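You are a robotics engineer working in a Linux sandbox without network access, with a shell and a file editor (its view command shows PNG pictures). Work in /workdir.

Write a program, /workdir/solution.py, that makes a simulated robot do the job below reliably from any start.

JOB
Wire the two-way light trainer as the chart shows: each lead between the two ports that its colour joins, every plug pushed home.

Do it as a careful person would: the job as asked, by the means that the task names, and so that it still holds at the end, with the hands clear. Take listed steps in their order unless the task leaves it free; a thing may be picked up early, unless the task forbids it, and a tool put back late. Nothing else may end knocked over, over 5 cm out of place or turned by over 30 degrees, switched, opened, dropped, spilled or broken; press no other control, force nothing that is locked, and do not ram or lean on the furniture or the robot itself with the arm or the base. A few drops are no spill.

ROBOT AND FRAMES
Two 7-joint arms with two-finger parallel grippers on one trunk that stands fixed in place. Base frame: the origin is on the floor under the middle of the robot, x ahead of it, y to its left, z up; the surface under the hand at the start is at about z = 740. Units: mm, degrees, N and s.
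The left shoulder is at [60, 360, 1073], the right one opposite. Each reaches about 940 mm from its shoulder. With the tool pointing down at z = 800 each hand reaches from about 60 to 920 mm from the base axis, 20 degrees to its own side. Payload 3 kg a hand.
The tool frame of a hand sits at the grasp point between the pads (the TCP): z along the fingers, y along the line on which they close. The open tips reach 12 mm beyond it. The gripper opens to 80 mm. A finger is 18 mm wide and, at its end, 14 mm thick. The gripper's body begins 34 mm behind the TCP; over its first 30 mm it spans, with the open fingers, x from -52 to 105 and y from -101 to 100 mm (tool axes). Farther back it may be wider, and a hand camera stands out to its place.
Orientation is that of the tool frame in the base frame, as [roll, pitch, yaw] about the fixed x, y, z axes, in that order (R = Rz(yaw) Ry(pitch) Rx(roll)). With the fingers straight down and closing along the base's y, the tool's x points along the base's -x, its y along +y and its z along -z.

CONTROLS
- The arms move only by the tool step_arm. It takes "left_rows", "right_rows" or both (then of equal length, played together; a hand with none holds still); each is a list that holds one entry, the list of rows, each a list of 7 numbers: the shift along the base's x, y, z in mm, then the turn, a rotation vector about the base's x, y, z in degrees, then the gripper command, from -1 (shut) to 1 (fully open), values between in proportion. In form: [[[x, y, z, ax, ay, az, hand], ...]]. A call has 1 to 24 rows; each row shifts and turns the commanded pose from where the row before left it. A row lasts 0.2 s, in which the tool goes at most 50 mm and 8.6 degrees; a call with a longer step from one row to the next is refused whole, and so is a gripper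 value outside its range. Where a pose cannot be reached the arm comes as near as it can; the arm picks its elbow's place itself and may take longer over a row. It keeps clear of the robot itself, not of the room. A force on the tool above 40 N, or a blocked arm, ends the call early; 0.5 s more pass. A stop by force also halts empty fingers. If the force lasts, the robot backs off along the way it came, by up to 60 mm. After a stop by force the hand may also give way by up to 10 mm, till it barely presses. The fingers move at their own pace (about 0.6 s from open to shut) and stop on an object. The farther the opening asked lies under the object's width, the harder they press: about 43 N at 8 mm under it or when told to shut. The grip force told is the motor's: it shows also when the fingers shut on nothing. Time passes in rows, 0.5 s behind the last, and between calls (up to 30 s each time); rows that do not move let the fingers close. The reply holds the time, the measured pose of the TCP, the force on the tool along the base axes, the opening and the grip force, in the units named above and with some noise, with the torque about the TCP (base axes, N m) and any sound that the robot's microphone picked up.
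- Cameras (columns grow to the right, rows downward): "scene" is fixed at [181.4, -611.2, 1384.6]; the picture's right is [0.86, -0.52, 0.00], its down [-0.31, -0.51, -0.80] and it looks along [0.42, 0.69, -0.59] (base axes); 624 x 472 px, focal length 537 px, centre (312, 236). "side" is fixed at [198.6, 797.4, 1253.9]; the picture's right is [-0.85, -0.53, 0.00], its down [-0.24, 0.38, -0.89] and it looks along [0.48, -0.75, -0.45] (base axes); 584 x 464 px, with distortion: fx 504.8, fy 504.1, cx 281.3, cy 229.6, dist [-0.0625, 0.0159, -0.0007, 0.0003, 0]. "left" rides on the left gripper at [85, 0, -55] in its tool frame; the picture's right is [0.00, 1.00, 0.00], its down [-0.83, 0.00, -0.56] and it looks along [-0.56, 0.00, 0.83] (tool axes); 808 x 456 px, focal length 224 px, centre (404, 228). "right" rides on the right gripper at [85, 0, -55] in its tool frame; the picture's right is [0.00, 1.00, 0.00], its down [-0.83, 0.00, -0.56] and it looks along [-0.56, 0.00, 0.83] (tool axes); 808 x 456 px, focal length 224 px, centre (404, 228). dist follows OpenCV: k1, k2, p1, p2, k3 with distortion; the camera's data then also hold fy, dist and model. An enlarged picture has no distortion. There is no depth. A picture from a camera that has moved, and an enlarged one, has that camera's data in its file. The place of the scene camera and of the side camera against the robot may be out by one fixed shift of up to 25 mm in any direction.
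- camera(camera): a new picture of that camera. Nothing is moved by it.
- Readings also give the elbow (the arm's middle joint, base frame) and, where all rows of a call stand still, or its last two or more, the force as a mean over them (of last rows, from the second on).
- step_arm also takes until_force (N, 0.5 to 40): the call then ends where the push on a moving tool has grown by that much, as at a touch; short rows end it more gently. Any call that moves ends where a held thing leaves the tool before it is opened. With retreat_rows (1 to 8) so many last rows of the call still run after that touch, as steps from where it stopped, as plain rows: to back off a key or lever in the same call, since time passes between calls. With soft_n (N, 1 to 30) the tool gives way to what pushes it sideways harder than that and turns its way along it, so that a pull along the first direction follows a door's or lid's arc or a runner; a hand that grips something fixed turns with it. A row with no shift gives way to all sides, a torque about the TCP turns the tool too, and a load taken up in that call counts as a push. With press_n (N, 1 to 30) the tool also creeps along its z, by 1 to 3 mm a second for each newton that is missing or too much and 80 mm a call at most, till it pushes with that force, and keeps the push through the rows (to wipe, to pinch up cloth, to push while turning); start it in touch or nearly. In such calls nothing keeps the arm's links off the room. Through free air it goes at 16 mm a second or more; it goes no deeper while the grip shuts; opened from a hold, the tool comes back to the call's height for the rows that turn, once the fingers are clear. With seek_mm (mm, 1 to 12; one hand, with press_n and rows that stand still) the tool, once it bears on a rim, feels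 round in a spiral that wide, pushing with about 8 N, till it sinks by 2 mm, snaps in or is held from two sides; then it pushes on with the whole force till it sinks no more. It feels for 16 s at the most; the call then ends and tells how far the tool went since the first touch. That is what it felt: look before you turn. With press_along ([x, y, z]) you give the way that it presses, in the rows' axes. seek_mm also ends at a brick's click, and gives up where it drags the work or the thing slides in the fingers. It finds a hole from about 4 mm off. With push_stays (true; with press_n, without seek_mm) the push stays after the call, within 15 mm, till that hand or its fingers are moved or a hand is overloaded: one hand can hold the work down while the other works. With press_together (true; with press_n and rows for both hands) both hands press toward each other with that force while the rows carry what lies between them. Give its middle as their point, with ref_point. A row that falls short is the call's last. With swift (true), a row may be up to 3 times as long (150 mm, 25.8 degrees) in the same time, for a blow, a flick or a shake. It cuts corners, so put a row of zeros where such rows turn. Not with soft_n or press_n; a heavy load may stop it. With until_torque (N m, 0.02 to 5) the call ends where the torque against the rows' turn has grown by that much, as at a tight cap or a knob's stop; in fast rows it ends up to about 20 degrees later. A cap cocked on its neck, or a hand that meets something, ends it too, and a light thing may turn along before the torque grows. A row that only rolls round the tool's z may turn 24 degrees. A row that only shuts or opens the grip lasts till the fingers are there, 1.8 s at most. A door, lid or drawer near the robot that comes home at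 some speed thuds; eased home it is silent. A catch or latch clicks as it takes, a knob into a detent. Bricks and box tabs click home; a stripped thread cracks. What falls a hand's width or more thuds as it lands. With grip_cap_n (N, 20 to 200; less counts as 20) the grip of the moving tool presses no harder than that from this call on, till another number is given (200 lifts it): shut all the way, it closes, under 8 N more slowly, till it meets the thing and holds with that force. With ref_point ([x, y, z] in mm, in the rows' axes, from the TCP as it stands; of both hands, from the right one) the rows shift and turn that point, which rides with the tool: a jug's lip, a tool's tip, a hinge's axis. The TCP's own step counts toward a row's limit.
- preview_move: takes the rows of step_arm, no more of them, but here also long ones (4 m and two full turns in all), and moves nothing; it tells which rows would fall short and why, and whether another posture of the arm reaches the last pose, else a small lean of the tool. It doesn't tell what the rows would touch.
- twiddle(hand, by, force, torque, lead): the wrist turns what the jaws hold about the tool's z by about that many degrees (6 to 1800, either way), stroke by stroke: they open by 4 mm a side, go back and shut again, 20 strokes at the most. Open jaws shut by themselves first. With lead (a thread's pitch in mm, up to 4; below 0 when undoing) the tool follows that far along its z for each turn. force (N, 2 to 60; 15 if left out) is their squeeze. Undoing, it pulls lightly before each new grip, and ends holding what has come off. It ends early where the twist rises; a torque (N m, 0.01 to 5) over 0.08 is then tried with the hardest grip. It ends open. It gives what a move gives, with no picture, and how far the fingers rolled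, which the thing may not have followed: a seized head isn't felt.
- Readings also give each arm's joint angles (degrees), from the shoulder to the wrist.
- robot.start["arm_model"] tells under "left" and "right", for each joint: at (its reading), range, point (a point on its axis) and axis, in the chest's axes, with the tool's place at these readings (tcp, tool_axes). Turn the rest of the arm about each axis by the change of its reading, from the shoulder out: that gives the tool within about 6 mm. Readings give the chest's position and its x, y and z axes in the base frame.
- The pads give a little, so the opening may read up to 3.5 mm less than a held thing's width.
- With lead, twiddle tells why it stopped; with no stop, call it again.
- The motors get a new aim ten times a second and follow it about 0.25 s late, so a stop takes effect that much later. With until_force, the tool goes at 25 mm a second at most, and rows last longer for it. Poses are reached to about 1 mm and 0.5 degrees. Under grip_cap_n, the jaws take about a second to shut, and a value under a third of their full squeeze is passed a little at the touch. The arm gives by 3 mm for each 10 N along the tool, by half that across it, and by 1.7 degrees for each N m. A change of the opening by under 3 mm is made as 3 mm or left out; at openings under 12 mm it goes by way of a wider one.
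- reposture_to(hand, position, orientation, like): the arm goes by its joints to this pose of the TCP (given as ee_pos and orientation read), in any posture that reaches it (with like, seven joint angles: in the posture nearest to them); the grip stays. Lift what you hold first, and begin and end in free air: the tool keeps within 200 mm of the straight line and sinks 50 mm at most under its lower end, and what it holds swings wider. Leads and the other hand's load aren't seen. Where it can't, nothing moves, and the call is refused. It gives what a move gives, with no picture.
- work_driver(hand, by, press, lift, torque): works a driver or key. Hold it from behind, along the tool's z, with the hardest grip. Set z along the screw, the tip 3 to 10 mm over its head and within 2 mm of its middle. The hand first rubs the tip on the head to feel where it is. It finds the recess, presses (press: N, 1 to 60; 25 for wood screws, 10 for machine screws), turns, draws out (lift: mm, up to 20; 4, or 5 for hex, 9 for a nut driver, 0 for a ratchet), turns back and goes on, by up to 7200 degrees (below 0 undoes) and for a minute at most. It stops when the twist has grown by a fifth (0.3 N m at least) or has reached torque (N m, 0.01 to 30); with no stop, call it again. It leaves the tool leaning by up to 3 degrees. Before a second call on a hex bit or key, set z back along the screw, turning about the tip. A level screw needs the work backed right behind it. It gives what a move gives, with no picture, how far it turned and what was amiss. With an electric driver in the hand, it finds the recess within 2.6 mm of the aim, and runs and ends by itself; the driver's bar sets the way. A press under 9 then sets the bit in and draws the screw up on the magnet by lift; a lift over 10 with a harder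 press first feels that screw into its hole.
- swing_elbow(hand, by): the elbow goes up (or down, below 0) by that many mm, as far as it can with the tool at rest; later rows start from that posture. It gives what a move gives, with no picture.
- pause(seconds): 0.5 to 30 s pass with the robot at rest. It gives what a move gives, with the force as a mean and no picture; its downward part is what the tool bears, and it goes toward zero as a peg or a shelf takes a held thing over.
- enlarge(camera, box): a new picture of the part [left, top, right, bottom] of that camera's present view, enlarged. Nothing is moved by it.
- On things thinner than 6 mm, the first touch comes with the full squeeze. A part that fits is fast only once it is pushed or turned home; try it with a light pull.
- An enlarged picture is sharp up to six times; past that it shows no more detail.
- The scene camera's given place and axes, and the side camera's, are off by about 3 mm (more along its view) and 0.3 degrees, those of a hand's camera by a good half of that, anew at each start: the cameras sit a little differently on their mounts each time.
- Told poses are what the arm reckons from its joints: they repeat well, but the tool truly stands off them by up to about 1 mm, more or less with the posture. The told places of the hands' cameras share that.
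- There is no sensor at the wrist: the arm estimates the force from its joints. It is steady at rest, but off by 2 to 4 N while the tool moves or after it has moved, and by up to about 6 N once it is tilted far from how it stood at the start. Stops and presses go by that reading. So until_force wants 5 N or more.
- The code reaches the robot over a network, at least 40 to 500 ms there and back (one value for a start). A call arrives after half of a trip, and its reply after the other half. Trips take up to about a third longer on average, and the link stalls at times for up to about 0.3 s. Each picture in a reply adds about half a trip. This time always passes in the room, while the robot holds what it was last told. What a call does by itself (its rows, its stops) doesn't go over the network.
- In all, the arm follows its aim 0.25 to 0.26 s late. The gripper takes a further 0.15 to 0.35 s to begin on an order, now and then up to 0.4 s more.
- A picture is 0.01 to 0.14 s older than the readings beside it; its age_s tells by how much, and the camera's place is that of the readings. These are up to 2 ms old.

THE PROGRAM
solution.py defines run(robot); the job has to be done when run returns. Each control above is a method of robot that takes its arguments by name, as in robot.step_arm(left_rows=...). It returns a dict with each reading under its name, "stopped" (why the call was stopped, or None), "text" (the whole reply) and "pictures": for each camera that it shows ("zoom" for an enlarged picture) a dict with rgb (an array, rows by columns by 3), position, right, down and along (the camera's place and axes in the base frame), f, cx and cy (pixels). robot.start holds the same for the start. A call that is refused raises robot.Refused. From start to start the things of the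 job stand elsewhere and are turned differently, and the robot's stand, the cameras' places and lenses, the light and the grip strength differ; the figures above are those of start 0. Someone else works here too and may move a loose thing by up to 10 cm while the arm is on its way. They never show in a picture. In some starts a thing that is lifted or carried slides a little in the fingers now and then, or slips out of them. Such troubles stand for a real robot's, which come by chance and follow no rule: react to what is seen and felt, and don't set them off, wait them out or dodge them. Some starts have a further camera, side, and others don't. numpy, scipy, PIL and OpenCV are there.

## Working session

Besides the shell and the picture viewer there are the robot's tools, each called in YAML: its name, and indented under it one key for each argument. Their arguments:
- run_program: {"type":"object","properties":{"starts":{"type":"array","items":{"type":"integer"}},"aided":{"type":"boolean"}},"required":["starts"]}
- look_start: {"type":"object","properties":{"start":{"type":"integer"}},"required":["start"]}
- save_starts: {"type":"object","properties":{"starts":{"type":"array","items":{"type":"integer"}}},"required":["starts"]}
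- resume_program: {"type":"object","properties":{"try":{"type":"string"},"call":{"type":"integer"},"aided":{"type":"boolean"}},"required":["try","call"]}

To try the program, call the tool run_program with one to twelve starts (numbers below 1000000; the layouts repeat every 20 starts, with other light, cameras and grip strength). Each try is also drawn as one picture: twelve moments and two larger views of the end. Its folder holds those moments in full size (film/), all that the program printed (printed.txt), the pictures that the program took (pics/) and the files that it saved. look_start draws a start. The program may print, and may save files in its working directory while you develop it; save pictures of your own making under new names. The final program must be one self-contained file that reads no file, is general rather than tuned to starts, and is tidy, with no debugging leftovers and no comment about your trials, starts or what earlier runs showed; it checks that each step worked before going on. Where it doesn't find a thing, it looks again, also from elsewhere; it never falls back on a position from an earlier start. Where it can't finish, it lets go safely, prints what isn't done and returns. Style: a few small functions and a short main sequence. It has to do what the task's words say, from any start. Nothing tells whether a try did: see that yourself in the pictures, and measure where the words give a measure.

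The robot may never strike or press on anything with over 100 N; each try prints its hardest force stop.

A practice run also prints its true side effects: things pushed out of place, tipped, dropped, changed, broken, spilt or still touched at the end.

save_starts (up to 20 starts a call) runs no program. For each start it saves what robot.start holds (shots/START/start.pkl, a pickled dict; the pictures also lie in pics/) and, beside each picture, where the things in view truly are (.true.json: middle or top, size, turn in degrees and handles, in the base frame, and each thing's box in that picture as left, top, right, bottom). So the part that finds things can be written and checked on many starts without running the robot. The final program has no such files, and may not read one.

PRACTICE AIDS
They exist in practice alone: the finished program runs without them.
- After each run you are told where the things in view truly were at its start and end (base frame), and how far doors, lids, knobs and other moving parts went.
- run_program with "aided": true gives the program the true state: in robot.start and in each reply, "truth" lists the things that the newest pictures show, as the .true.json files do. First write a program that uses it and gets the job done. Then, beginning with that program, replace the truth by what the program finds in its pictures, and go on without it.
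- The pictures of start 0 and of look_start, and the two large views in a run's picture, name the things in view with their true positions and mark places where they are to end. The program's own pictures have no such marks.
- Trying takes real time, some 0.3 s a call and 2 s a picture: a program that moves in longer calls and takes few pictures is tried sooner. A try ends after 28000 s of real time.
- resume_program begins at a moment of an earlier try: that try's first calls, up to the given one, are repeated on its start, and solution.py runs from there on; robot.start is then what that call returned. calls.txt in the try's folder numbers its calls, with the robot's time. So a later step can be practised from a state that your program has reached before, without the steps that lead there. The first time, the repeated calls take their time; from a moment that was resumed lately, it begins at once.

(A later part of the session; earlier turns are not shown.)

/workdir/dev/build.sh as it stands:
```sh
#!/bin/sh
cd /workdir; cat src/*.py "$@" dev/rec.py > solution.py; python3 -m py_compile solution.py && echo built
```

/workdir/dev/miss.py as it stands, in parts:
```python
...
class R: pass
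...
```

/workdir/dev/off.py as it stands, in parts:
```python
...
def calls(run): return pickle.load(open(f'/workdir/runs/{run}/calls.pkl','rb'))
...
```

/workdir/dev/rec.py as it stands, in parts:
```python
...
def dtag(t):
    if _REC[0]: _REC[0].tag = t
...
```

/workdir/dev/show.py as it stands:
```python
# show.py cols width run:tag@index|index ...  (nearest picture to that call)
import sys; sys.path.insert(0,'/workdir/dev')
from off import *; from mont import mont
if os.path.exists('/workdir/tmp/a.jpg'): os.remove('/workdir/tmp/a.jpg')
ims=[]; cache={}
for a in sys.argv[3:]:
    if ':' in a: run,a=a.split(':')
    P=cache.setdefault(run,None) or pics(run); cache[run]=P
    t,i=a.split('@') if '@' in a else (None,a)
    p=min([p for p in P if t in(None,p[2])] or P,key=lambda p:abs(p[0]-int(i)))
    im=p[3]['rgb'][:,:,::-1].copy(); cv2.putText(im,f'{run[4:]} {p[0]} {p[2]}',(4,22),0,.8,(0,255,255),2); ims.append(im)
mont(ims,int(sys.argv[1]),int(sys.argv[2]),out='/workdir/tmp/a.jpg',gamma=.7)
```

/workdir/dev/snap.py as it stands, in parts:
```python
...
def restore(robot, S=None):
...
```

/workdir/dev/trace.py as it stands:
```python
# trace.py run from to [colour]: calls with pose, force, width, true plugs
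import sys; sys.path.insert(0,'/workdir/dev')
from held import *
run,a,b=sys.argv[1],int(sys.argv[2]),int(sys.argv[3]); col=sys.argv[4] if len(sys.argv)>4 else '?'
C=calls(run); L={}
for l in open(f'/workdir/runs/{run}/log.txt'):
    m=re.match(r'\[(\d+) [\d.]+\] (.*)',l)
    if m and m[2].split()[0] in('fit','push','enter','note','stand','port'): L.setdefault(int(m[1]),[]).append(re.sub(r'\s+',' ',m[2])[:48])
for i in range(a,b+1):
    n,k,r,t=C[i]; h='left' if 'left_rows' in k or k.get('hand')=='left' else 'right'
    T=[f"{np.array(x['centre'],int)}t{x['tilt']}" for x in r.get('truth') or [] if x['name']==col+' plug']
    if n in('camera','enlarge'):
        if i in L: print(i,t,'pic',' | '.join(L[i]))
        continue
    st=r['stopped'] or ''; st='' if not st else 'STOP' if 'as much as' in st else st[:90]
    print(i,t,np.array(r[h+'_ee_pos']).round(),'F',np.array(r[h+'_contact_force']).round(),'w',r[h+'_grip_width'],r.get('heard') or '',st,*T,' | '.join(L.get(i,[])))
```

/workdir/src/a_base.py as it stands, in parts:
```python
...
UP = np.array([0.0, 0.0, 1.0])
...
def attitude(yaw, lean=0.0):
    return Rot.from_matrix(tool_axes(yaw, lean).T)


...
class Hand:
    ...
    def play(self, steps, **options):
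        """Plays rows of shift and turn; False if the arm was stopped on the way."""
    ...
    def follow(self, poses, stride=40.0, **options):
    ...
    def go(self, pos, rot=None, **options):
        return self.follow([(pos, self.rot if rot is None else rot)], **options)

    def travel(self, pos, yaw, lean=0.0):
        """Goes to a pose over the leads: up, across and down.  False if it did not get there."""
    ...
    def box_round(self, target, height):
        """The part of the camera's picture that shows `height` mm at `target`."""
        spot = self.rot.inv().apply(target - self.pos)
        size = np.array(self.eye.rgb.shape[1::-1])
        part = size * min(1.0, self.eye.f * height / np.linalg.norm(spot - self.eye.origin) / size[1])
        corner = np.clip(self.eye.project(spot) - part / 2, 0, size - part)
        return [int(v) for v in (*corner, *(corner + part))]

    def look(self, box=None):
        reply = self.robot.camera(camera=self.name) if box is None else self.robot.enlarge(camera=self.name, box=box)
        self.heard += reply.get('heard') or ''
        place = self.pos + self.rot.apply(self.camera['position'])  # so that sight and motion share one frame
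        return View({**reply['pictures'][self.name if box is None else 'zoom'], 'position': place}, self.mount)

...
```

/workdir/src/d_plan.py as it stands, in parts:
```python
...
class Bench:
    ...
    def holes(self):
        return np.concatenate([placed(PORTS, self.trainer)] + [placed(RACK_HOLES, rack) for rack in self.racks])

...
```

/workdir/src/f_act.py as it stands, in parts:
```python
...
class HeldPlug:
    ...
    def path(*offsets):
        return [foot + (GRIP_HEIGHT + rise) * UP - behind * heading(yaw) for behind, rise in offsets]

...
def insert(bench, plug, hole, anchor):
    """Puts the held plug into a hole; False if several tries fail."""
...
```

run_program:
  starts: [0,1,2,3]
  aided: true

```text
start 0: the program ran to its end; ended at 1180 s after 553 calls; force stops 0; side effects: none; picture: runs/030_start0/film.png
truly, at the start (base frame, mm): red lead middle [524.0, 354.0, 850.0]; red plug middle [524.0, 419.0, 773.0], turned -90.0 degrees; red plug middle [524.0, 289.0, 773.0], turned -90.0 degrees; green lead middle [609.0, 354.0, 850.0]; green plug middle [609.0, 419.0, 773.0], turned -90.0 degrees; green plug middle [609.0, 289.0, 773.0], turned -90.0 degrees; black lead middle [694.0, 354.0, 850.0]; black plug middle [694.0, 419.0, 773.0], turned -90.0 degrees; black plug middle [694.0, 289.0, 773.0], turned -90.0 degrees; brown lead middle [779.0, 354.0, 850.0]; brown plug middle [779.0, 419.0, 773.0], turned -90.0 degrees; brown plug middle [779.0, 289.0, 773.0], turned -90.0 degrees; blue lead middle [524.0, -246.0, 850.0]; blue plug middle [524.0, -181.0, 773.0], turned -90.0 degrees; blue plug middle [524.0, -311.0, 773.0], turned -90.0 degrees; orange lead middle [609.0, -246.0, 850.0]
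truly, at the end (base frame, mm): red lead middle [524.0, 354.0, 850.0]; red plug middle [524.0, 419.0, 773.0], turned -90.0 degrees; red plug middle [524.0, 289.0, 773.0], turned -90.0 degrees; green lead middle [609.0, 354.0, 850.0]; green plug middle [609.0, 419.0, 773.0], turned -90.0 degrees; green plug middle [609.0, 289.0, 773.0], turned -90.0 degrees; black lead middle [694.0, 354.0, 850.0]; black plug middle [694.0, 419.0, 773.0], turned -90.0 degrees; black plug middle [694.0, 289.0, 773.0], turned -90.0 degrees; brown lead middle [779.0, 354.0, 850.0]; brown plug middle [779.0, 419.0, 773.0], turned -90.0 degrees; brown plug middle [779.0, 289.0, 773.0], turned -90.0 degrees; blue lead middle [548.0, -262.0, 801.0]; blue plug middle [524.0, -181.0, 773.0], turned -84.0 degrees; blue plug middle [489.0, -343.0, 748.0], turned -80.0 degrees; orange lead middle [577.0, -230.0, 818.0]
SUPPLY N - LAMP N: dropped on purpose
SUPPLY N - LAMP N: the fingers did not shut on the plug
SUPPLY N - LAMP N: the fingers did not shut on the plug
SUPPLY N - LAMP N: the fingers did not shut on the plug
SUPPLY N - LAMP N: the fingers did not shut on the plug
SUPPLY N - LAMP N: the fingers did not shut on the plug
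SUPPLY N - LAMP N: the fingers did not shut on the plug
gave up

start 1: the program ran to its end; ended at 930 s after 408 calls; force stops 0; side effects: none; picture: runs/030_start1/film.png
truly, at the start (base frame, mm): red lead middle [424.0, 154.0, 850.0]; red plug middle [424.0, 219.0, 773.0], turned -90.0 degrees; red plug middle [424.0, 89.0, 773.0], turned -90.0 degrees; green lead middle [509.0, 154.0, 850.0]; green plug middle [509.0, 219.0, 773.0], turned -90.0 degrees; green plug middle [509.0, 89.0, 773.0], turned -90.0 degrees; black lead middle [594.0, 154.0, 850.0]; black plug middle [594.0, 219.0, 773.0], turned -90.0 degrees; black plug middle [594.0, 89.0, 773.0], turned -90.0 degrees; brown lead middle [679.0, 154.0, 850.0]; brown plug middle [679.0, 219.0, 773.0], turned -90.0 degrees; brown plug middle [679.0, 89.0, 773.0], turned -90.0 degrees; blue lead middle [424.0, -446.0, 850.0]; blue plug middle [424.0, -381.0, 773.0], turned -90.0 degrees; blue plug middle [424.0, -511.0, 773.0], turned -90.0 degrees; orange lead middle [509.0, -446.0, 850.0]
truly, at the end (base frame, mm): red lead middle [424.0, 154.0, 850.0]; red plug middle [424.0, 219.0, 773.0], turned -90.0 degrees; red plug middle [424.0, 89.0, 773.0], turned -90.0 degrees; green lead middle [514.0, 128.0, 831.0]; green plug middle [509.0, 218.0, 773.0], turned -93.0 degrees; green plug middle [509.0, 90.0, 773.0], turned -88.0 degrees; black lead middle [555.0, 156.0, 782.0]; black plug middle [632.0, 156.0, 768.0], turned 179.0 degrees; black plug middle [540.0, 253.0, 762.0], turned 142.0 degrees; brown lead middle [671.0, 136.0, 841.0]; brown plug middle [678.0, 219.0, 773.0], turned -89.0 degrees; brown plug middle [680.0, 88.0, 773.0], turned -82.0 degrees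; blue lead middle [424.0, -446.0, 850.0]; blue plug middle [424.0, -381.0, 773.0], turned -90.0 degrees; blue plug middle [424.0, -511.0, 773.0], turned -90.0 degrees; orange lead middle [509.0, -446.0, 850.0]
UPSTAIRS L1 - DOWNSTAIRS L1: dropped on purpose
fetched 1
UPSTAIRS L1 - DOWNSTAIRS L1: dropped on purpose
UPSTAIRS L1 - DOWNSTAIRS L1: the fingers did not shut on the plug
UPSTAIRS L1 - DOWNSTAIRS L1: the hand did not get to the fallen plug
UPSTAIRS L1 - DOWNSTAIRS L1: the fingers did not shut on the plug
UPSTAIRS L1 - DOWNSTAIRS L1: the hand did not get to the fallen plug
UPSTAIRS L1 - DOWNSTAIRS L1: the hand did not get to the fallen plug
gave up

start 2: the program ran to its end; ended at 882 s after 429 calls; force stops 0; side effects: none; picture: runs/030_start2/film.png
truly, at the start (base frame, mm): red lead middle [524.0, 354.0, 850.0]; red plug middle [524.0, 419.0, 773.0], turned -90.0 degrees; red plug middle [524.0, 289.0, 773.0], turned -90.0 degrees; green lead middle [609.0, 354.0, 850.0]; green plug middle [609.0, 419.0, 773.0], turned -90.0 degrees; green plug middle [609.0, 289.0, 773.0], turned -90.0 degrees; black lead middle [694.0, 354.0, 850.0]; black plug middle [694.0, 419.0, 773.0], turned -90.0 degrees; black plug middle [694.0, 289.0, 773.0], turned -90.0 degrees; brown lead middle [779.0, 354.0, 850.0]; brown plug middle [779.0, 419.0, 773.0], turned -90.0 degrees; brown plug middle [779.0, 289.0, 773.0], turned -90.0 degrees; blue lead middle [524.0, -246.0, 850.0]; blue plug middle [524.0, -181.0, 773.0], turned -90.0 degrees; blue plug middle [524.0, -311.0, 773.0], turned -90.0 degrees; orange lead middle [609.0, -246.0, 850.0]
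truly, at the end (base frame, mm): red lead middle [524.0, 354.0, 850.0]; red plug middle [524.0, 419.0, 773.0], turned -90.0 degrees; red plug middle [524.0, 289.0, 773.0], turned -90.0 degrees; green lead middle [609.0, 354.0, 850.0]; green plug middle [609.0, 419.0, 773.0], turned -90.0 degrees; green plug middle [609.0, 289.0, 773.0], turned -90.0 degrees; black lead middle [694.0, 354.0, 850.0]; black plug middle [694.0, 419.0, 773.0], turned -90.0 degrees; black plug middle [694.0, 289.0, 773.0], turned -90.0 degrees; brown lead middle [779.0, 354.0, 850.0]; brown plug middle [779.0, 419.0, 773.0], turned -90.0 degrees; brown plug middle [779.0, 289.0, 773.0], turned -90.0 degrees; blue lead middle [547.0, -198.0, 779.0]; blue plug middle [523.0, -180.0, 775.0], turned 93.0 degrees; blue plug middle [528.0, -311.0, 769.0], turned -34.0 degrees; orange lead middle [596.0, -225.0, 836.0]
SUPPLY N - LAMP N: dropped on purpose
fetched 1
SUPPLY N - LAMP N: the fingers did not shut on the plug
SUPPLY N - LAMP N: the fingers did not shut on the plug
SUPPLY N - LAMP N: the fingers did not shut on the plug
SUPPLY N - LAMP N: the hand did not get to the plug
SUPPLY N - LAMP N: the fingers did not shut on the plug
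SUPPLY N - LAMP N: the fingers did not shut on the plug
gave up

start 3: the program ran to its end; ended at 1179 s after 655 calls; force stops 0; side effects: blue lead a on the floor; blue lead b on the floor; picture: runs/030_start3/film.png
truly, at the start (base frame, mm): red lead middle [574.0, 254.0, 850.0]; red plug middle [574.0, 319.0, 773.0], turned -90.0 degrees; red plug middle [574.0, 189.0, 773.0], turned -90.0 degrees; green lead middle [659.0, 254.0, 850.0]; green plug middle [659.0, 319.0, 773.0], turned -90.0 degrees; green plug middle [659.0, 189.0, 773.0], turned -90.0 degrees; black lead middle [744.0, 254.0, 850.0]; black plug middle [744.0, 319.0, 773.0], turned -90.0 degrees; black plug middle [744.0, 189.0, 773.0], turned -90.0 degrees; brown lead middle [829.0, 254.0, 850.0]; brown plug middle [829.0, 319.0, 773.0], turned -90.0 degrees; brown plug middle [829.0, 189.0, 773.0], turned -90.0 degrees; blue lead middle [574.0, -346.0, 850.0]; blue plug middle [574.0, -281.0, 773.0], turned -90.0 degrees; blue plug middle [574.0, -411.0, 773.0], turned -90.0 degrees; orange lead middle [659.0, -346.0, 850.0]
truly, at the end (base frame, mm): red lead middle [574.0, 254.0, 850.0]; red plug middle [574.0, 319.0, 773.0], turned -90.0 degrees; red plug middle [574.0, 189.0, 773.0], turned -90.0 degrees; green lead middle [659.0, 254.0, 850.0]; green plug middle [659.0, 319.0, 773.0], turned -90.0 degrees; green plug middle [659.0, 189.0, 773.0], turned -90.0 degrees; black lead middle [744.0, 254.0, 850.0]; black plug middle [744.0, 319.0, 773.0], turned -90.0 degrees; black plug middle [744.0, 189.0, 773.0], turned -90.0 degrees; brown lead middle [829.0, 254.0, 850.0]; brown plug middle [829.0, 319.0, 773.0], turned -90.0 degrees; brown plug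 middle [829.0, 189.0, 773.0], turned -90.0 degrees; blue lead middle [511.0, -666.0, 15.0]; blue plug middle [425.0, -685.0, 6.0], turned 26.0 degrees; blue plug middle [500.0, -591.0, 9.0], turned 56.0 degrees; orange lead middle [603.0, -357.0, 798.0]
SUPPLY N - LAMP N: dropped on purpose
fetched 1
SUPPLY N - LAMP N: the fingers did not shut on the plug
fetched 1
SUPPLY N - LAMP N: the fingers did not shut on the plug
SUPPLY N - LAMP N: the fallen plug was not found
SUPPLY N - LAMP N: the fallen plug was not found
SUPPLY N - LAMP N: the fallen plug was not found
SUPPLY N - LAMP N: the fallen plug was not found
gave up
```

```bash
cd /workdir; for s in 0 1 2 3; do echo == $s; grep -E "note|MOVE|grip|!!|fit|enter" runs/030_start$s/log.txt | grep -v "changed by as much" | cut -c1-130 | awk '/DROP/{f=1} f' | head -34; done
```

```text
== 0
[34 110.2] note DROP 27 27 [534.7  -7.6 840.8]
[43 129.0] note trouble dropped on purpose
[55 154.1] note stands 25 0.76 True
[55 154.1] MOVE SUPPLY N - LAMP N right [25 25 24] [96.  0.  4.]
[62 165.7] grip 11.20 [-0.3 -0.1  1.5]
[78 200.6] fit True 3.10 [ 0.86  0.1  -0.42] 0.76 0.66 [-1.99 -0.21 47.15]
[81 205.0] enter 6.72 [-0.6  -0.14] [-0.9  0.2  0.4]
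[98 241.7] note found 0.80 [ 527.45 -310.18  770.11] [ 0.94 -0.31  0.11]
[107 261.4] note found 0.70 [ 529.07 -309.21  768.  ] [ 0.96 -0.24  0.15]
[107 261.4] MOVE SUPPLY N - LAMP N right [24 24 25] [0. 0. 0.]
[113 276.1] note picked 81.46 [-0.36  0.08  8.21] [-1.4  0.4  0.7]
[114 277.4] grip 0.00 [-1.6  0.5  0.3]
[121 298.1] note trouble the fingers did not shut on the plug
[133 322.1] note stands 25 0.76 True
[133 322.1] MOVE SUPPLY N - LAMP N right [25 25 24] [-72.   0.   4.]
[142 337.0] grip 11.20 [-0.7  0.   1. ]
[158 368.2] fit True 0.40 [ 0.14  0.35 -0.09] 0.76 0.46 [-2.65 -0.12 47.29]
[163 373.9] enter 7.51 [0.   0.29] [-1.2 -0.5  1. ]
[180 410.9] note found 0.79 [ 522.05 -314.71  768.5 ] [ 0.96 -0.27  0.04]
[189 431.1] note found 0.69 [ 518.29 -311.77  767.5 ] [ 0.97 -0.26  0.03]
[189 431.1] MOVE SUPPLY N - LAMP N right [24 24 25] [0. 0. 0.]
[195 445.5] note picked 88.28 [ 0.43  0.32 12.55] [ 0.2  1.2 -0.3]
[196 447.0] grip 0.00 [ 0.   1.2 -0.4]
[203 467.4] note trouble the fingers did not shut on the plug
[215 491.1] note stands 25 0.76 True
[215 491.1] MOVE SUPPLY N - LAMP N right [25 25 24] [-72.   0.   4.]
[224 506.3] grip 10.90 [-1.7 -0.5  0.2]
[240 537.4] fit True 1.62 [ 0.41  0.15 -0.19] 0.75 -0.34 [-2.51  0.12 46.38]
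[245 543.4] enter 7.89 [-0.47 -0.2 ] [-0.9  0.4  0.4]
[262 580.3] note found 0.75 [ 522.54 -315.06  768.5 ] [ 0.96 -0.29  0.03]
[271 600.1] note found 0.69 [ 521.28 -313.12  766.5 ] [ 0.95 -0.3   0.  ]
[271 600.1] MOVE SUPPLY N - LAMP N right [24 24 25] [0. 0. 0.]
[277 615.1] note picked 90.00 [ 0.5  -0.74  8.11] [-0.9  0.7  0.8]
[278 616.4] grip 0.00 [-0.9  0.6  0.8]
== 1
[60 165.7] note DROP 4 26 [589.9  55.3 903.4]
[68 179.9] note trouble dropped on purpose
[79 203.2] note stands 2 0.68 True
[79 203.2] MOVE UPSTAIRS L1 - DOWNSTAIRS L1 left [ 2 20 21] [52.  0.  4.]
[87 219.9] grip 11.20 [0.2 1.9 1.6]
[103 254.0] fit True -0.14 [ 0.36  0.15 -0.04] 0.74 0.29 [-2.85 -0.08 47.14]
[106 259.2] enter 7.53 [-0.28  0.19] [1.5 2.5 2.1]
[123 299.5] note found 0.58 [568.34 121.18 767.59] [-0.93  0.02  0.37]
[132 320.7] note found 0.70 [561.58 121.24 772.  ] [-0.97 -0.23  0.08]
[132 320.7] MOVE UPSTAIRS L1 - DOWNSTAIRS L1 left [21 21 20] [0. 0. 0.]
[137 333.3] note picked 85.49 [0.93 0.68 0.85] [-0.2  2.6  3.9]
[138 335.0] grip 11.00 [0.1 2.3 3.3]
[149 347.6] enter 0.11 [0.16 1.18] [1.3 2.4 3.3]
[150 350.9] note upright 21.69 -39.90 [-1.7 -2.   8.8]
[155 355.1] fit True 14.42 [ 4.52 -0.28  0.35] 0.73 -3.21 [ 1.17  0.19 44.01]
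[158 360.3] enter -1.48 [-0.27  1.04] [-0.4  2.1 -0.3]
[164 364.7] fit True 16.67 [ 0.96 -0.51 -0.25] 0.79 -2.03 [ 0.6  -0.39 45.54]
[167 369.5] enter 1.90 [-0.11 -0.11] [-0.3  1.3  0.8]
[168 371.9] note upright 0.17 -12.50 [-0.6 -0.4  3.1]
[173 376.2] fit True 3.25 [ 1.17 -0.16 -0.02] 0.75 0.02 [-9.42 -0.39 46.37]
[176 381.4] enter 6.99 [0.08 0.21] [1.2 1.8 1. ]
[184 403.6] note FETCHED 1
[184 403.6] MOVE UPSTAIRS L1 - DOWNSTAIRS L1 left [21  2 20] [-102.   40.    4.  159.    0.   40.]
[190 413.4] grip 11.20 [0.7 2.9 3.2]
[192 420.7] note DROP 5 24 [568.5 181.5 886.7]
[200 436.3] note trouble dropped on purpose
[212 462.8] note stands 20 0.18 False
[214 466.2] note stands 20 0.27 False
[216 471.2] note stands 20 0.19 False
[219 478.3] note stands 20 0.17 False
[228 497.8] note found 0.77 [573.1 -29.9 785. ] [ 0.09  1.   -0.03]
[237 519.9] note found 0.53 [591.19 -34.54 783.  ] [ 0.19  0.98 -0.03]
[237 519.9] MOVE UPSTAIRS L1 - DOWNSTAIRS L1 left [21 21 20] [0. 0. 0.]
[244 538.9] note picked 91.61 [ 0.07  0.09 13.26] [0.4 2.6 1.1]
== 2
[34 108.4] note DROP 19 25 [ 469.8 -108.6  885.5]
[42 124.4] note trouble dropped on purpose
[54 151.1] note stands 25 0.76 True
[54 151.1] MOVE SUPPLY N - LAMP N right [25 25 24] [96.  0.  4.]
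[61 164.5] grip 11.40 [ 0.6 -1.2  3.6]
[77 202.4] fit True 2.88 [ 1.01 -0.07 -0.39] 0.77 0.32 [-2.61  0.46 46.79]
[82 209.5] enter 6.91 [0.12 0.21] [ 0.7 -0.3  2.7]
[99 249.4] note found 0.94 [ 512.   -282.59  768.  ] [1. 0. 0.]
[108 271.2] note found 0.87 [ 513.5  -283.09  768.  ] [1. 0. 0.]
[108 271.2] MOVE SUPPLY N - LAMP N right [24 24 25] [0. 0. 0.]
[114 287.3] note picked 90.00 [-0.35  0.19  3.91] [-0.1 -0.5  0.6]
[115 289.0] grip 11.10 [-0.2 -0.6  0.6]
[125 301.2] enter 1.10 [-0.35  0.16] [-1.6 -0.5  3.2]
[126 304.5] note upright 26.40 -39.90 [0.2 0.5 1.6]
[131 308.7] fit True 42.33 [ 26.27   0.84 -11.46] 0.62 -0.60 [21.87  0.69 34.75]
[136 317.1] enter 3.10 [ 0.39 -1.03] [-0.3  0.   2.5]
[143 323.0] fit True 88.49 [ 13.53  -0.2  -20.21] 0.61 -6.17 [35.41  0.1  14.54]
[148 329.9] enter -2.83 [-0.19 -0.08] [-0.7 -1.5  2.2]
[149 334.6] note upright 44.49 -40.00 [0.5 1.2 1.8]
[154 339.1] fit True 37.81 [ 23.22   0.27 -11.87] 0.62 0.15 [20.22  0.37 35.18]
[159 346.8] enter 2.26 [-0.11  0.17] [-0.2 -0.6  1.8]
[160 349.1] note upright 0.01 -33.80 [ 0.3 -1.9  1.7]
[165 353.3] fit True 37.08 [22.33  0.14 -6.13] 0.60 -5.86 [20.32  0.35 34.97]
[168 358.8] enter 2.27 [-0.21 -0.51] [-0.5 -0.6  1.6]
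[169 361.2] note upright 0.08 -33.00 [-1.3 -1.3  2. ]
[174 365.4] fit True 36.94 [22.07  0.14 -5.91] 0.60 -6.38 [20.62  0.41 34.7 ]
[178 372.2] enter 5.30 [-0.07  0.31] [0.  0.  8.3]
[185 378.5] fit False -50.17 [-48.17  -0.99  -9.58] 0.51 -6.66 [-27.55  -0.82  25.13]
[189 382.9] fit True 20.55 [-8.59  0.35  2.77] 0.57 -6.66 [12.03  0.52 37.47]
[194 389.8] enter 2.82 [-0.96 -0.53] [ 0.9 -0.2  1.9]
[195 392.1] note upright -0.35 -16.90 [ 0.7 -1.4  1.7]
[200 396.5] fit True 17.21 [11.07  0.65 -1.57] 0.59 -8.32 [11.18  1.01 37.22]
[205 403.6] enter 2.37 [-0.11  0.17] [ 0.  -0.6  2. ]
[206 405.9] note upright -0.09 -13.30 [ 0.8 -0.7  1.8]
== 3
[33 98.3] note DROP 12 27 [ 514.  -294.4  886.3]
[41 113.1] note trouble dropped on purpose
[53 137.9] note stands 25 0.74 True
[53 137.9] MOVE SUPPLY N - LAMP N right [25 25 24] [84.  0.  4.]
[60 150.2] grip 11.20 [0.2 1.3 1.5]
[76 185.5] fit True 2.66 [ 0.85  0.3  -0.44] 0.76 0.16 [-1.96 -0.21 46.64]
[80 190.7] enter 6.21 [-0.31 -0.76] [ 0.9 -0.7 -0.2]
[96 228.7] note found 0.71 [ 620.57 -347.6   770.5 ] [1. 0. 0.]
[105 249.5] note found 0.65 [ 620.57 -347.1   769.  ] [1. 0. 0.]
[105 249.5] MOVE SUPPLY N - LAMP N right [24 24 25] [0. 0. 0.]
[111 264.3] note picked 90.00 [-0.62 -0.3   3.01] [1.1 1.8 1. ]
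[112 265.7] grip 11.20 [1.  1.8 0.8]
[121 275.9] enter 2.01 [-0.44 -0.18] [-0.5 -0.2  1.6]
[122 279.1] note upright 26.10 -39.90 [-0.3  0.   0.6]
[127 282.9] fit True 66.64 [ 33.68   0.23 -23.49] 0.63 -1.54 [29.59  0.48 21.79]
[132 289.3] enter -0.30 [1.04 0.23] [-0.7 -1.6  6.4]
[133 292.5] note upright 22.34 -40.30 [-0.7  1.   1.4]
[138 296.1] fit True 69.01 [ 32.98   0.15 -18.82] 0.62 -7.08 [30.45  0.4  21.02]
[141 300.9] enter -0.57 [0.25 0.18] [-2.2  0.4  6.6]
[142 304.1] note upright 25.51 -39.50 [0.5 1.  1.2]
[147 307.6] fit True 68.67 [ 33.62   0.26 -19.98] 0.62 -6.37 [30.94  0.42 20.56]
[151 313.3] enter -0.42 [0.61 0.11] [-2.9  0.4  7.2]
[152 316.5] note upright 24.67 -40.00 [0.8 0.7 0.6]
[157 320.1] fit True 69.90 [ 33.5    0.26 -19.7 ] 0.62 -6.89 [31.15  0.45 20.34]
[161 326.2] enter -0.77 [-0.07  0.25] [-1.  -1.9  1.9]
[167 329.8] fit True 70.15 [ 0.1   0.11 -0.16] 0.61 -10.26 [31.25  0.33 20.18]
[170 333.7] enter -0.57 [ 0.07 -0.24] [-1.6 -0.5  8.6]
[171 336.9] note upright 25.95 -40.20 [0.  1.4 1.9]
[176 340.4] fit True 68.48 [ 33.32   0.26 -19.77] 0.62 -6.38 [30.79  0.43 20.77]
[181 346.8] enter -0.54 [-0.09 -0.48] [-2.3  0.5  8.1]
[182 350.0] note upright 24.38 -40.10 [0.3 1.7 0.9]
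[187 353.6] fit True 69.37 [ 33.48   0.18 -19.61] 0.61 -6.81 [31.08  0.38 20.51]
[190 358.6] enter -0.47 [-0.1  -0.12] [-1.6  0.2  7.5]
[191 361.8] note upright 25.37 -40.00 [-0.7  0.6  1.2]
```

```bash
cd /workdir && python3 dev/show.py 3 620 030_start0:dangle@66 dangle@68 dangle@70 dangle@74 pick@111 pick@113 030_start2:pick@112 pick@114 stand@117 stand@124 first@131 first@143
```

```text
(no output)
```

View /workdir/tmp/a.jpg

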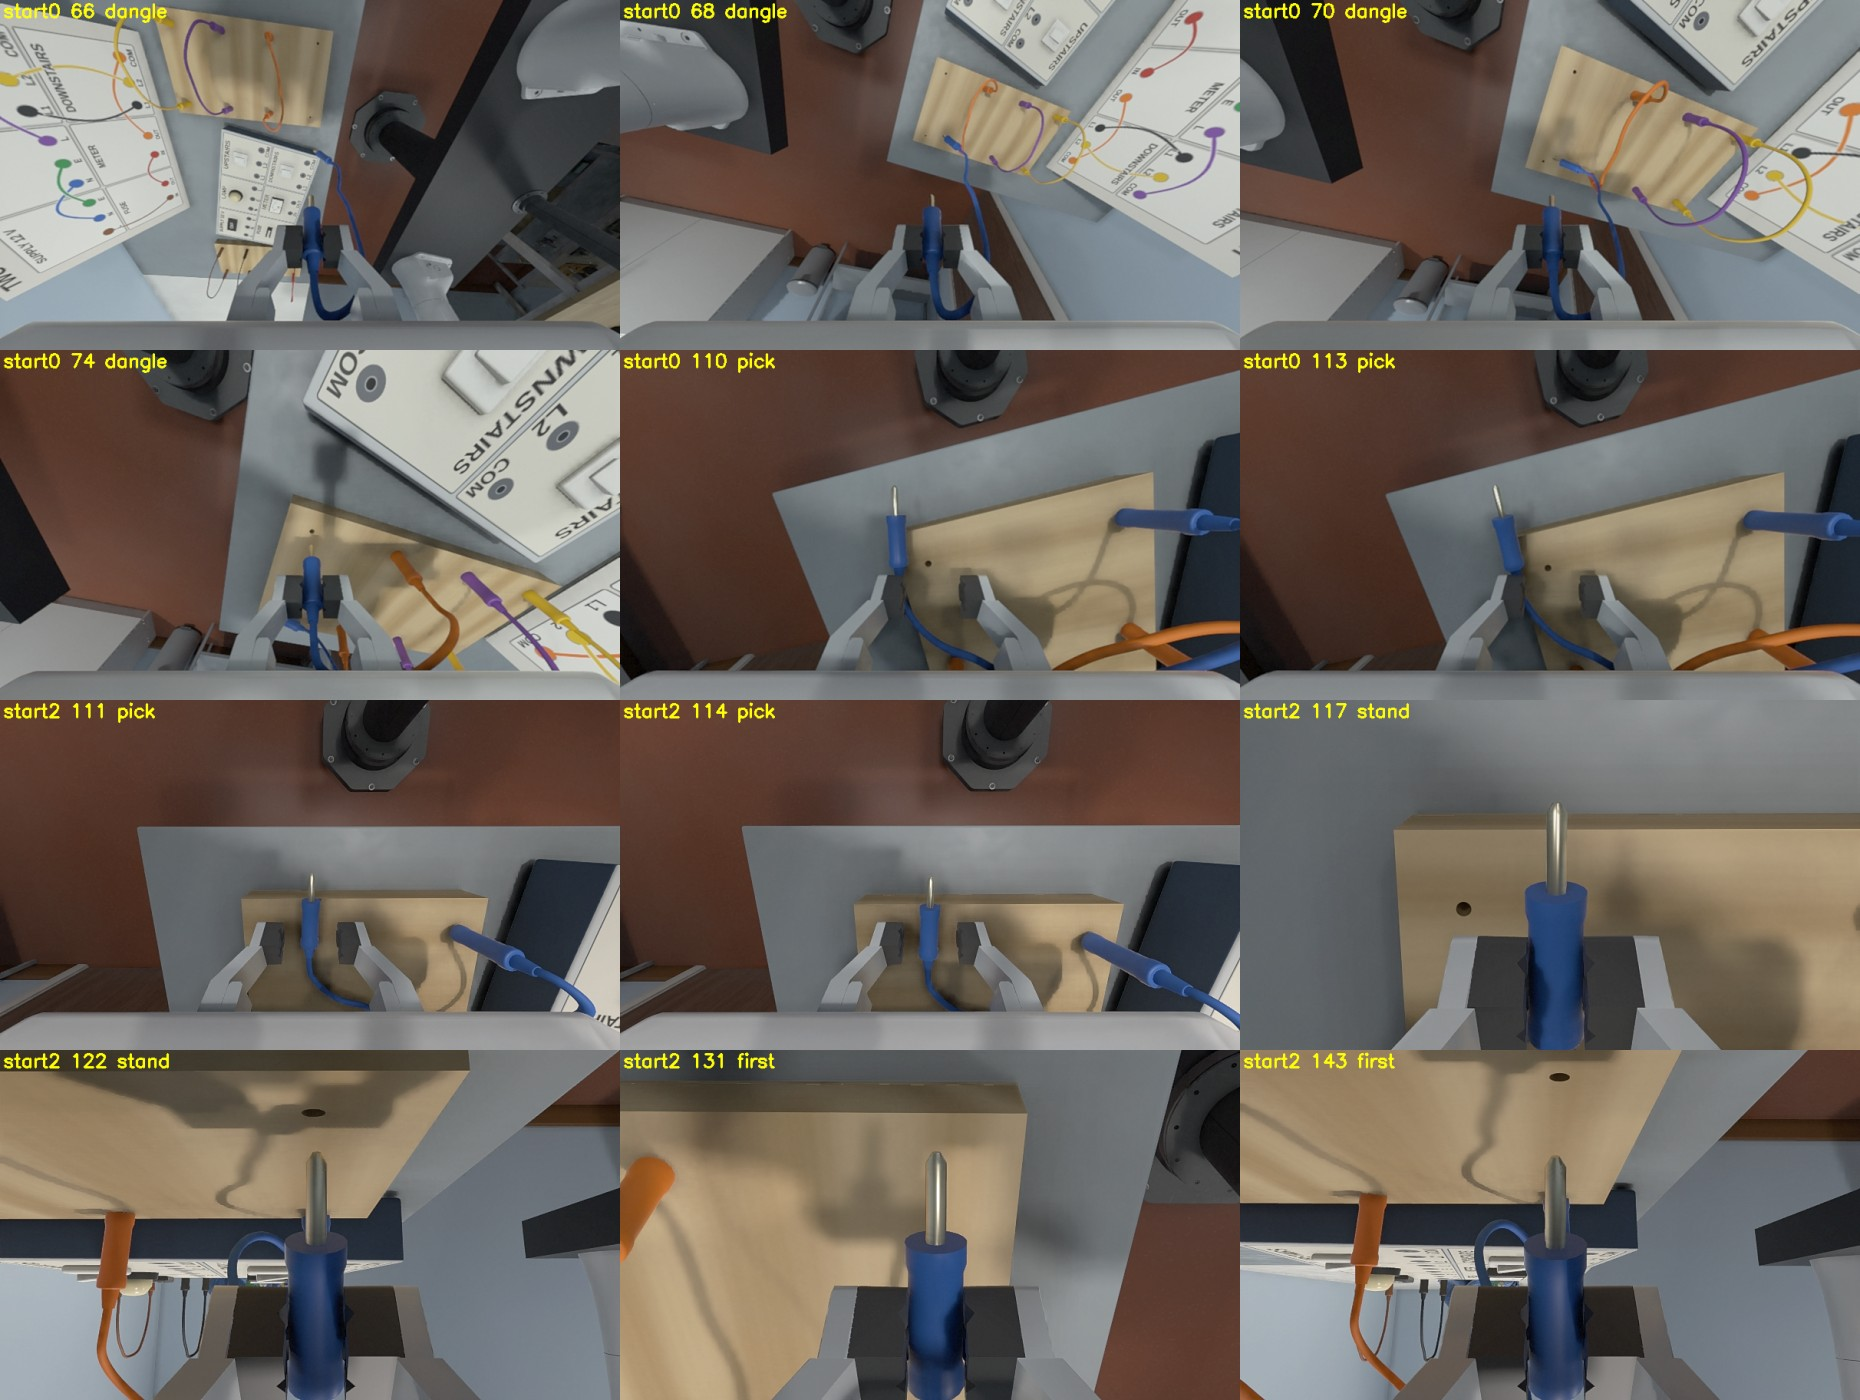

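```bash
cd /workdir && python3 dev/show.py 3 620 030_start1:search@123 pick@135 pick@137 stand@146 after@184 open@189 after@200 stands@212 pick@244 030_start3:search@96 pick@111 stand@118; python3 dev/trace.py 030_start1 191 200 | cut -c1-170
```

```text
191 pull [593. 218. 823.] F [ 0.  2. -0.] w 11.2   
192 carry [568. 182. 887.] F [0. 2. 1.] w 11.2   note DROP 5 24 [568.5 181.5 886.7]
193 carry [568. 182. 887.] F [0. 2. 1.] w 40.2   
194 carry [569. 182. 887.] F [0. 2. 1.] w 40.2   
195 carry [569. 182. 887.] F [0. 2. 1.] w 0.0   
196 carry [568. 182. 887.] F [0. 2. 1.] w 50.4   
197 release [568. 182. 890.] F [0. 3. 0.] w 50.4   
198 release [569. 223. 896.] F [-0.  2. -0.] w 50.4   
199 release [568. 222. 940.] F [0. 3. 0.] w 50.4   
200 after pic note trouble dropped on purpose
```

View /workdir/tmp/a.jpg

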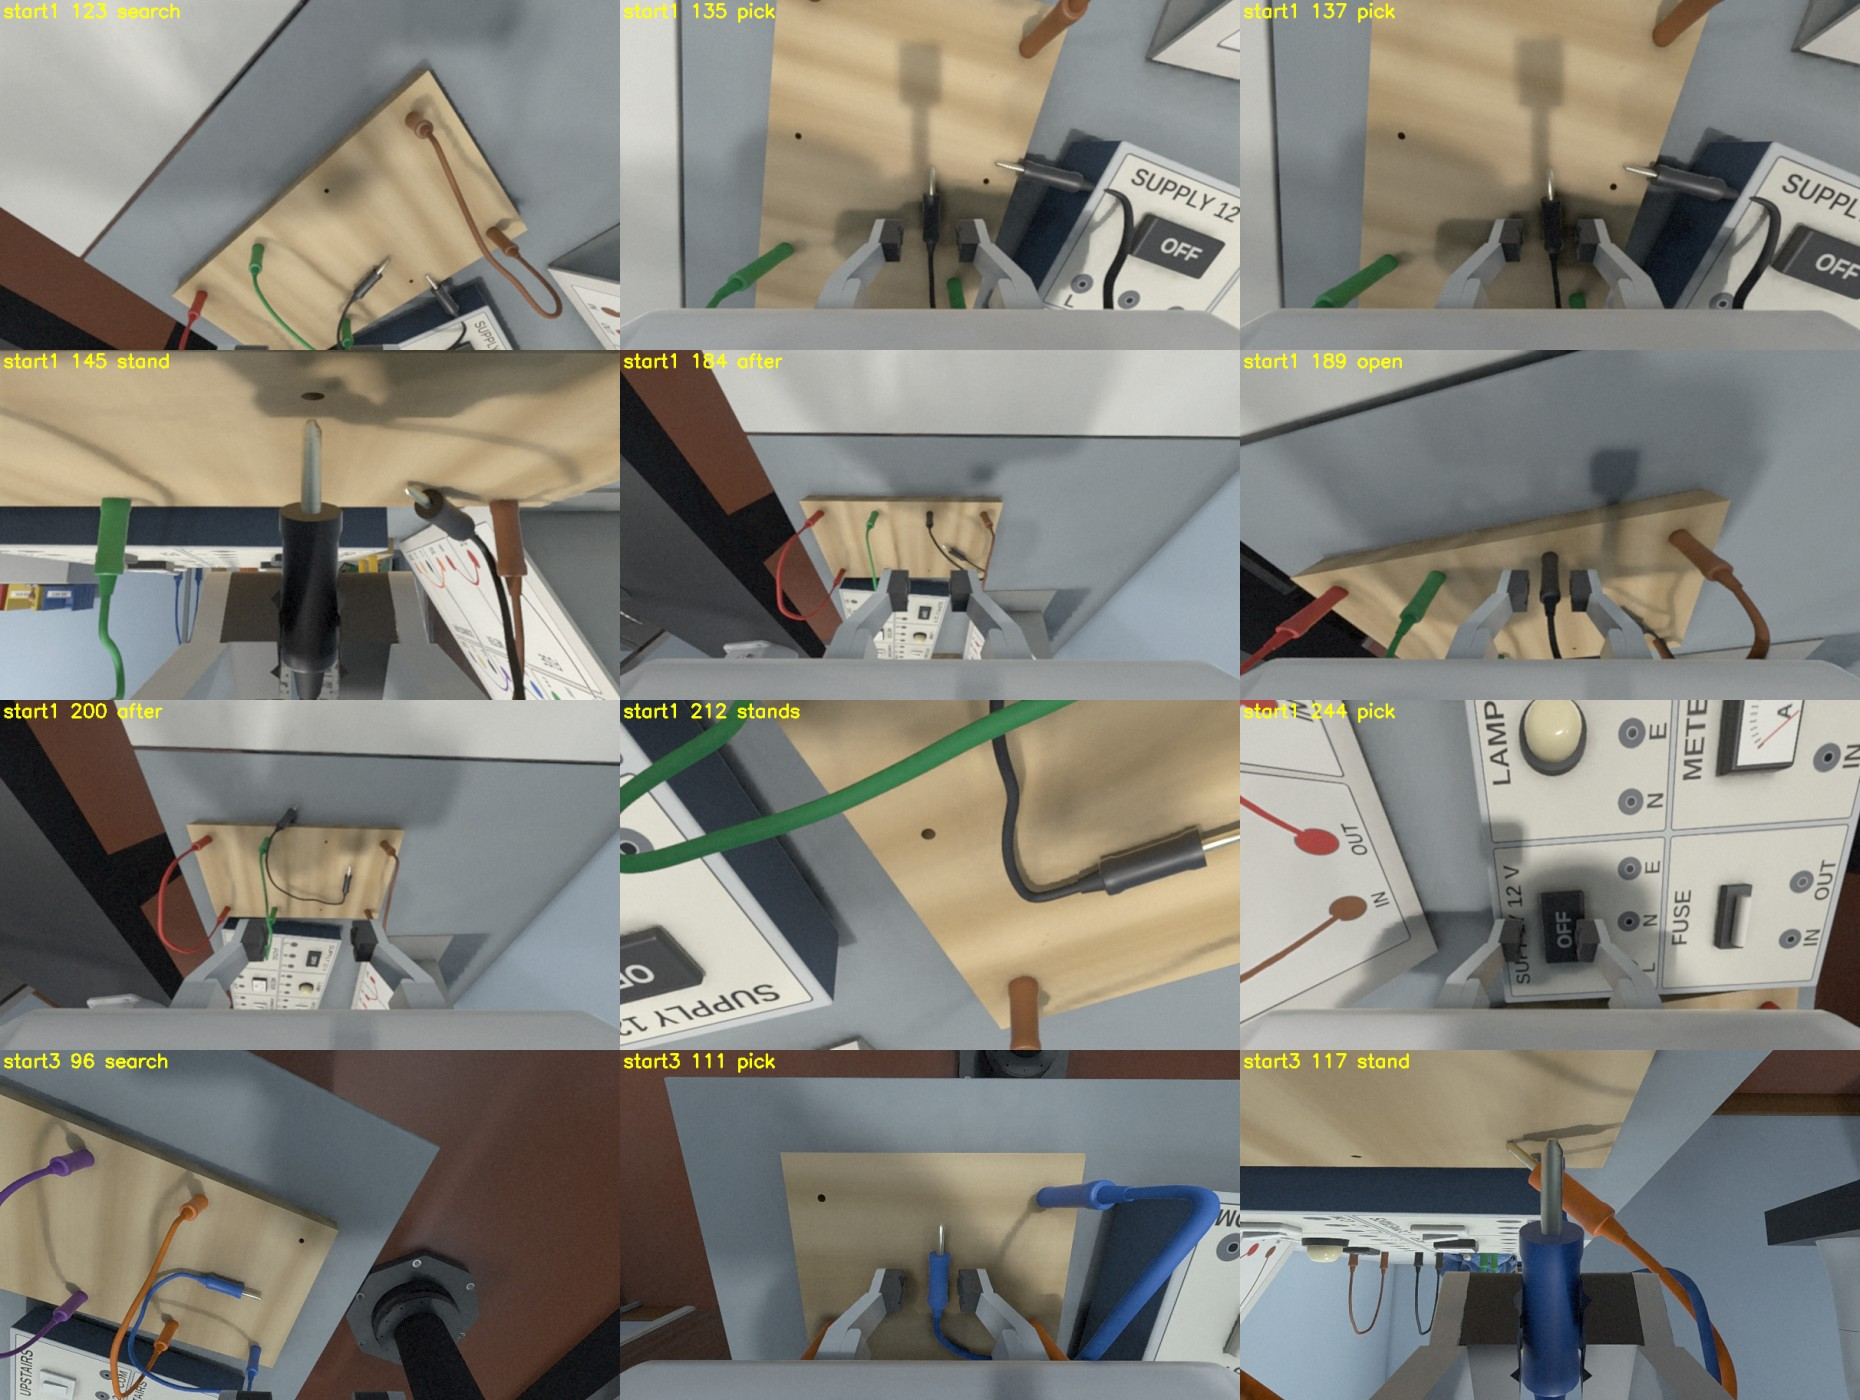

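```bash
cd /workdir && python3 dev/snap.py 030_start0 66 && python3 dev/trace.py 030_start0 62 70 | cut -c1-150; python3 - <<'E'
import sys; sys.path.insert(0,'/workdir/dev')
from off import *
for run,ids in (('030_start0',(66,68)),('030_start1',(91,93)),('030_start2',(65,67)),('030_start3',(64,66))):
    C=calls(run)
    for i,c in enumerate(C):
        if c[3]=='dangle' and c[0]=='camera' and i<110:
            h=c[1]['camera']; r=[k for k in C[:i] if h+'_ee_pos' in k[2]][-1][2]
            P=np.array(r[h+'_ee_pos']); R=Rot.from_euler('xyz',r[h+'_orientation'],degrees=True)
            col='black' if run[-1]=='1' else 'blue'
            T=[t for t in c[2].get('truth',[]) if col+' plug' in str(t.get('name',t.get('what')))]
            print(run,i,P.round(),[R.inv().apply(np.array(t['middle'])-P).round() for t in T])
print(T[:1], c[2].keys())
E
```

```text
[602.75  56.44 779.64  -0.2 ] [{16, 17}, {18, 19}, {20, 21}, {22, 23}, {25}, {26, 27}, {28, 29}, {30, 31}]
62 open [ 524. -180.  791.] F [-0. -0.  2.] w 11.2   
63 pull [ 524. -180.  823.] F [-1.  0. -2.] w 11.2   
64 dangle [ 524. -180. 1061.] F [-1.  0. -1.] w 11.2   
65 dangle [ 524. -180. 1090.] F [-1.  0. -1.] w 11.2   
67 dangle [ 524. -270. 1090.] F [ 1.  0. -0.] w 11.2   
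69 dangle [ 524. -271.  952.] F [-2. -1.  0.] w 11.2   Traceback (most recent call last):
  File "<stdin>", line 8, in <module>
NameError: name 'Rot' is not defined
```

```bash
cd /workdir && python3 - <<'E'
import sys; sys.path.insert(0,'/workdir/dev')
from off import *
from scipy.spatial.transform import Rotation as Rot
for run in ('030_start0','030_start1','030_start2','030_start3'):
    C=calls(run)
    for i,c in enumerate(C):
        if c[3]=='dangle' and c[0]=='camera':
            h=c[1]['camera']; r=[k for k in C[:i] if h+'_ee_pos' in k[2]][-1][2]
            P=np.array(r[h+'_ee_pos']); R=Rot.from_euler('xyz',r[h+'_orientation'],degrees=True)
            if P[2]<1080: continue
            col='black' if run[-1]=='1' else 'blue'
            T=[t for t in c[2].get('truth',[]) if col+' plug' in str(t)]
            print(run,i,P.round(),[R.inv().apply(np.array(t['middle'])-P).round() for t in T])
print(T[:1])
E
```

```text
Traceback (most recent call last):
  File "<stdin>", line 13, in <module>
KeyError: 'middle'
```

```bash
cd /workdir && cat dev/off.py | head -40; python3 - <<'E'
import sys; sys.path.insert(0,'/workdir/dev')
from off import *
C=calls('030_start0'); print(C[66][2].get('truth')[:3])
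E
```

```text
import pickle,glob,cv2,numpy as np,sys,os
np.set_printoptions(precision=2,suppress=True,linewidth=200)
def src(*names):
    g={'dlog':print,'dtag':lambda t:None}
    for n in names or sorted(glob.glob('/workdir/src/*.py')): exec(compile(open(n).read(),n,'exec'),g)
    return g
def calls(run): return pickle.load(open(f'/workdir/runs/{run}/calls.pkl','rb'))
def pics(run,tag=None):
    """(index, hand, tag, picture, reply, last move reply)"""
    out=[]; last=None
    files=sorted((f for f in glob.glob(f'/workdir/runs/{run}/pics/*.png') if not os.path.basename(f).startswith('000_')),key=lambda f:int(os.path.basename(f).split('_')[0]))
    C=calls(run); idx=[i for i,c in enumerate(C) if c[0] in('camera','enlarge')]; files=dict(zip(idx[::-1],files[::-1]))
    for i,(name,k,r,t) in enumerate(C):
        if 'left_ee_pos' in r and name not in('camera','enlarge'): last=r
        if name in('camera','enlarge') and (tag is None or t.startswith(tag)):
            c,p=next(iter(r['pictures'].items())); p=dict(p)
            f=files[i]; assert f.endswith(c+'.png')
            if not os.path.exists(f): continue
            p['rgb']=cv2.imread(f)[:,:,::-1].copy()
            out.append((i,k['camera'],t,p,r,last))
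    return out
[{'name': 'red lead', 'centre': [524.0, 354.0, 850.0], 'corners': [[524.0, 419.0, 809.0], [524.0, 289.0, 809.0], [524.0, 289.0, 809.0], [524.0, 419.0, 809.0]], 'top_z': 882.0}, {'name': 'red plug', 'centre': [524.0, 419.0, 773.0], 'size': [12.0, 12.0, 58.0], 'yaw': -90.0, 'tilt': 0, 'foot_top_z': [744.0, 802.0]}, {'name': 'red plug', 'centre': [524.0, 289.0, 773.0], 'size': [12.0, 12.0, 58.0], 'yaw': -90.0, 'tilt': 0, 'foot_top_z': [744.0, 802.0]}]
```

```bash
cd /workdir && cat > tmp/t.py <<'E'
import sys; sys.path.insert(0,'/workdir/dev')
from off import *
from scipy.spatial.transform import Rotation as Rot
for run in ('030_start0','030_start1','030_start2','030_start3'):
    C=calls(run)
    for i,c in enumerate(C):
        if c[3]=='dangle' and c[0]=='camera':
            h=c[1]['camera']; r=[k for k in C[:i] if h+'_ee_pos' in k[2]][-1][2]
            P=np.array(r[h+'_ee_pos']); R=Rot.from_euler('xyz',r[h+'_orientation'],degrees=True)
            if P[2]<1080: continue
            col='black' if run[-1]=='1' else 'blue'
            T=[t for t in c[2].get('truth',[]) if col+' plug'==t['name']]
            print(run,i,P.round(),[(R.inv().apply(np.array(t['centre'])-P).round(),t['tilt']) for t in T if np.linalg.norm(t['centre']-P)>40])
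E
python3 tmp/t.py
```

```text
030_start0 66 [ 524. -180. 1090.] [(array([-46.,  19., 192.]), 26)]
030_start0 68 [ 524. -270. 1090.] [(array([-23.,  30., 194.]), 24)]
030_start0 146 [ 525. -182. 1091.] [(array([-47.,  -0., 193.]), 26)]
030_start0 148 [ 524. -270. 1090.] [(array([-99., -19., 177.]), 29)]
030_start0 228 [ 525. -181. 1090.] [(array([-47.,   3., 192.]), 26)]
030_start0 230 [ 524. -271. 1089.] [(array([-105.,  -21.,  174.]), 32)]
030_start0 310 [ 524. -181. 1090.] [(array([-45.,   0., 193.]), 26)]
030_start0 312 [ 526. -270. 1090.] [(array([-74., -10., 187.]), 26)]
030_start0 392 [ 524. -182. 1090.] [(array([-46.,   3., 192.]), 26)]
030_start0 394 [ 524. -271. 1090.] [(array([-95., -15., 179.]), 30)]
030_start0 484 [ 524. -182. 1090.] [(array([-47.,  -1., 194.]), 26)]
030_start0 486 [ 525. -270. 1089.] [(array([-108.,  -22.,  175.]), 31)]
030_start1 91 [ 536.  -57. 1091.] [(array([-47.,  -3., 194.]), 21)]
030_start1 93 [ 593.  179. 1090.] [(array([-53.,  -2., 195.]), 19)]
030_start2 65 [ 524. -180. 1090.] [(array([-24.,  18., 213.]), 23)]
030_start2 67 [ 524. -270. 1090.] [(array([-10.,  18., 213.]), 24)]
030_start3 64 [ 574. -280. 1090.] [(array([-30.,  34., 195.]), 24)]
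030_start3 66 [ 574. -370. 1091.] [(array([ -3.,  36., 194.]), 31)]
030_start3 382 [ 574. -282. 1091.] [(array([-42.,  -9., 179.]), 23)]
030_start3 384 [ 574. -370. 1090.] [(array([-62., -18., 176.]), 16)]
030_start3 547 [ 574. -281. 1091.] [(array([-37., -17., 174.]), 25)]
030_start3 549 [ 574. -370. 1090.] [(array([-30., -15., 175.]), 25)]
```

```bash
cd /workdir && cat > dev/e16.py <<'E'

def run(robot):
    bench = restore(robot); hand = bench.hands[1]; lead = bench.leads[4]
    def state(tag):
        r = robot.camera(camera='right')
        T = [t for t in r['truth'] if t['name'] == 'blue plug' and np.linalg.norm(t['centre'] - hand.pos) > 40]
        print(tag, r.get('clock'), hand.pos.round(), [(t['centre'], t['yaw'], t['tilt'], t['foot_top_z']) for t in T])
        return np.array(T[0]['centre'])
    dtag('t')
    hand.travel(np.array([524, -260, 1090.]), -90, 4)
    for k in range(6):
        state('wait'); hand.play([np.zeros(6)] * 2)
    c = state('x')
    hand.follow([(hand.pos + bench.holes[24] + 60 * UP - c, hand.rot)], stride=8)
    for k in range(4):
        c = state('wait'); hand.play([np.zeros(6)] * 2)
    dtag('z')
    hand.look(hand.box_round(c, 110))
    for lean in (20, -15):
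        hand.go(hand.pos, attitude(-90, lean), stride=5); hand.play([np.zeros(6)] * 12); c = state(lean); hand.look(hand.box_round(c, 110))
    robot.enlarge(camera='scene', box=[250, 100, 624, 400])
E
dev/build.sh tmp/snap.py dev/e16.py
```

```text
built
```

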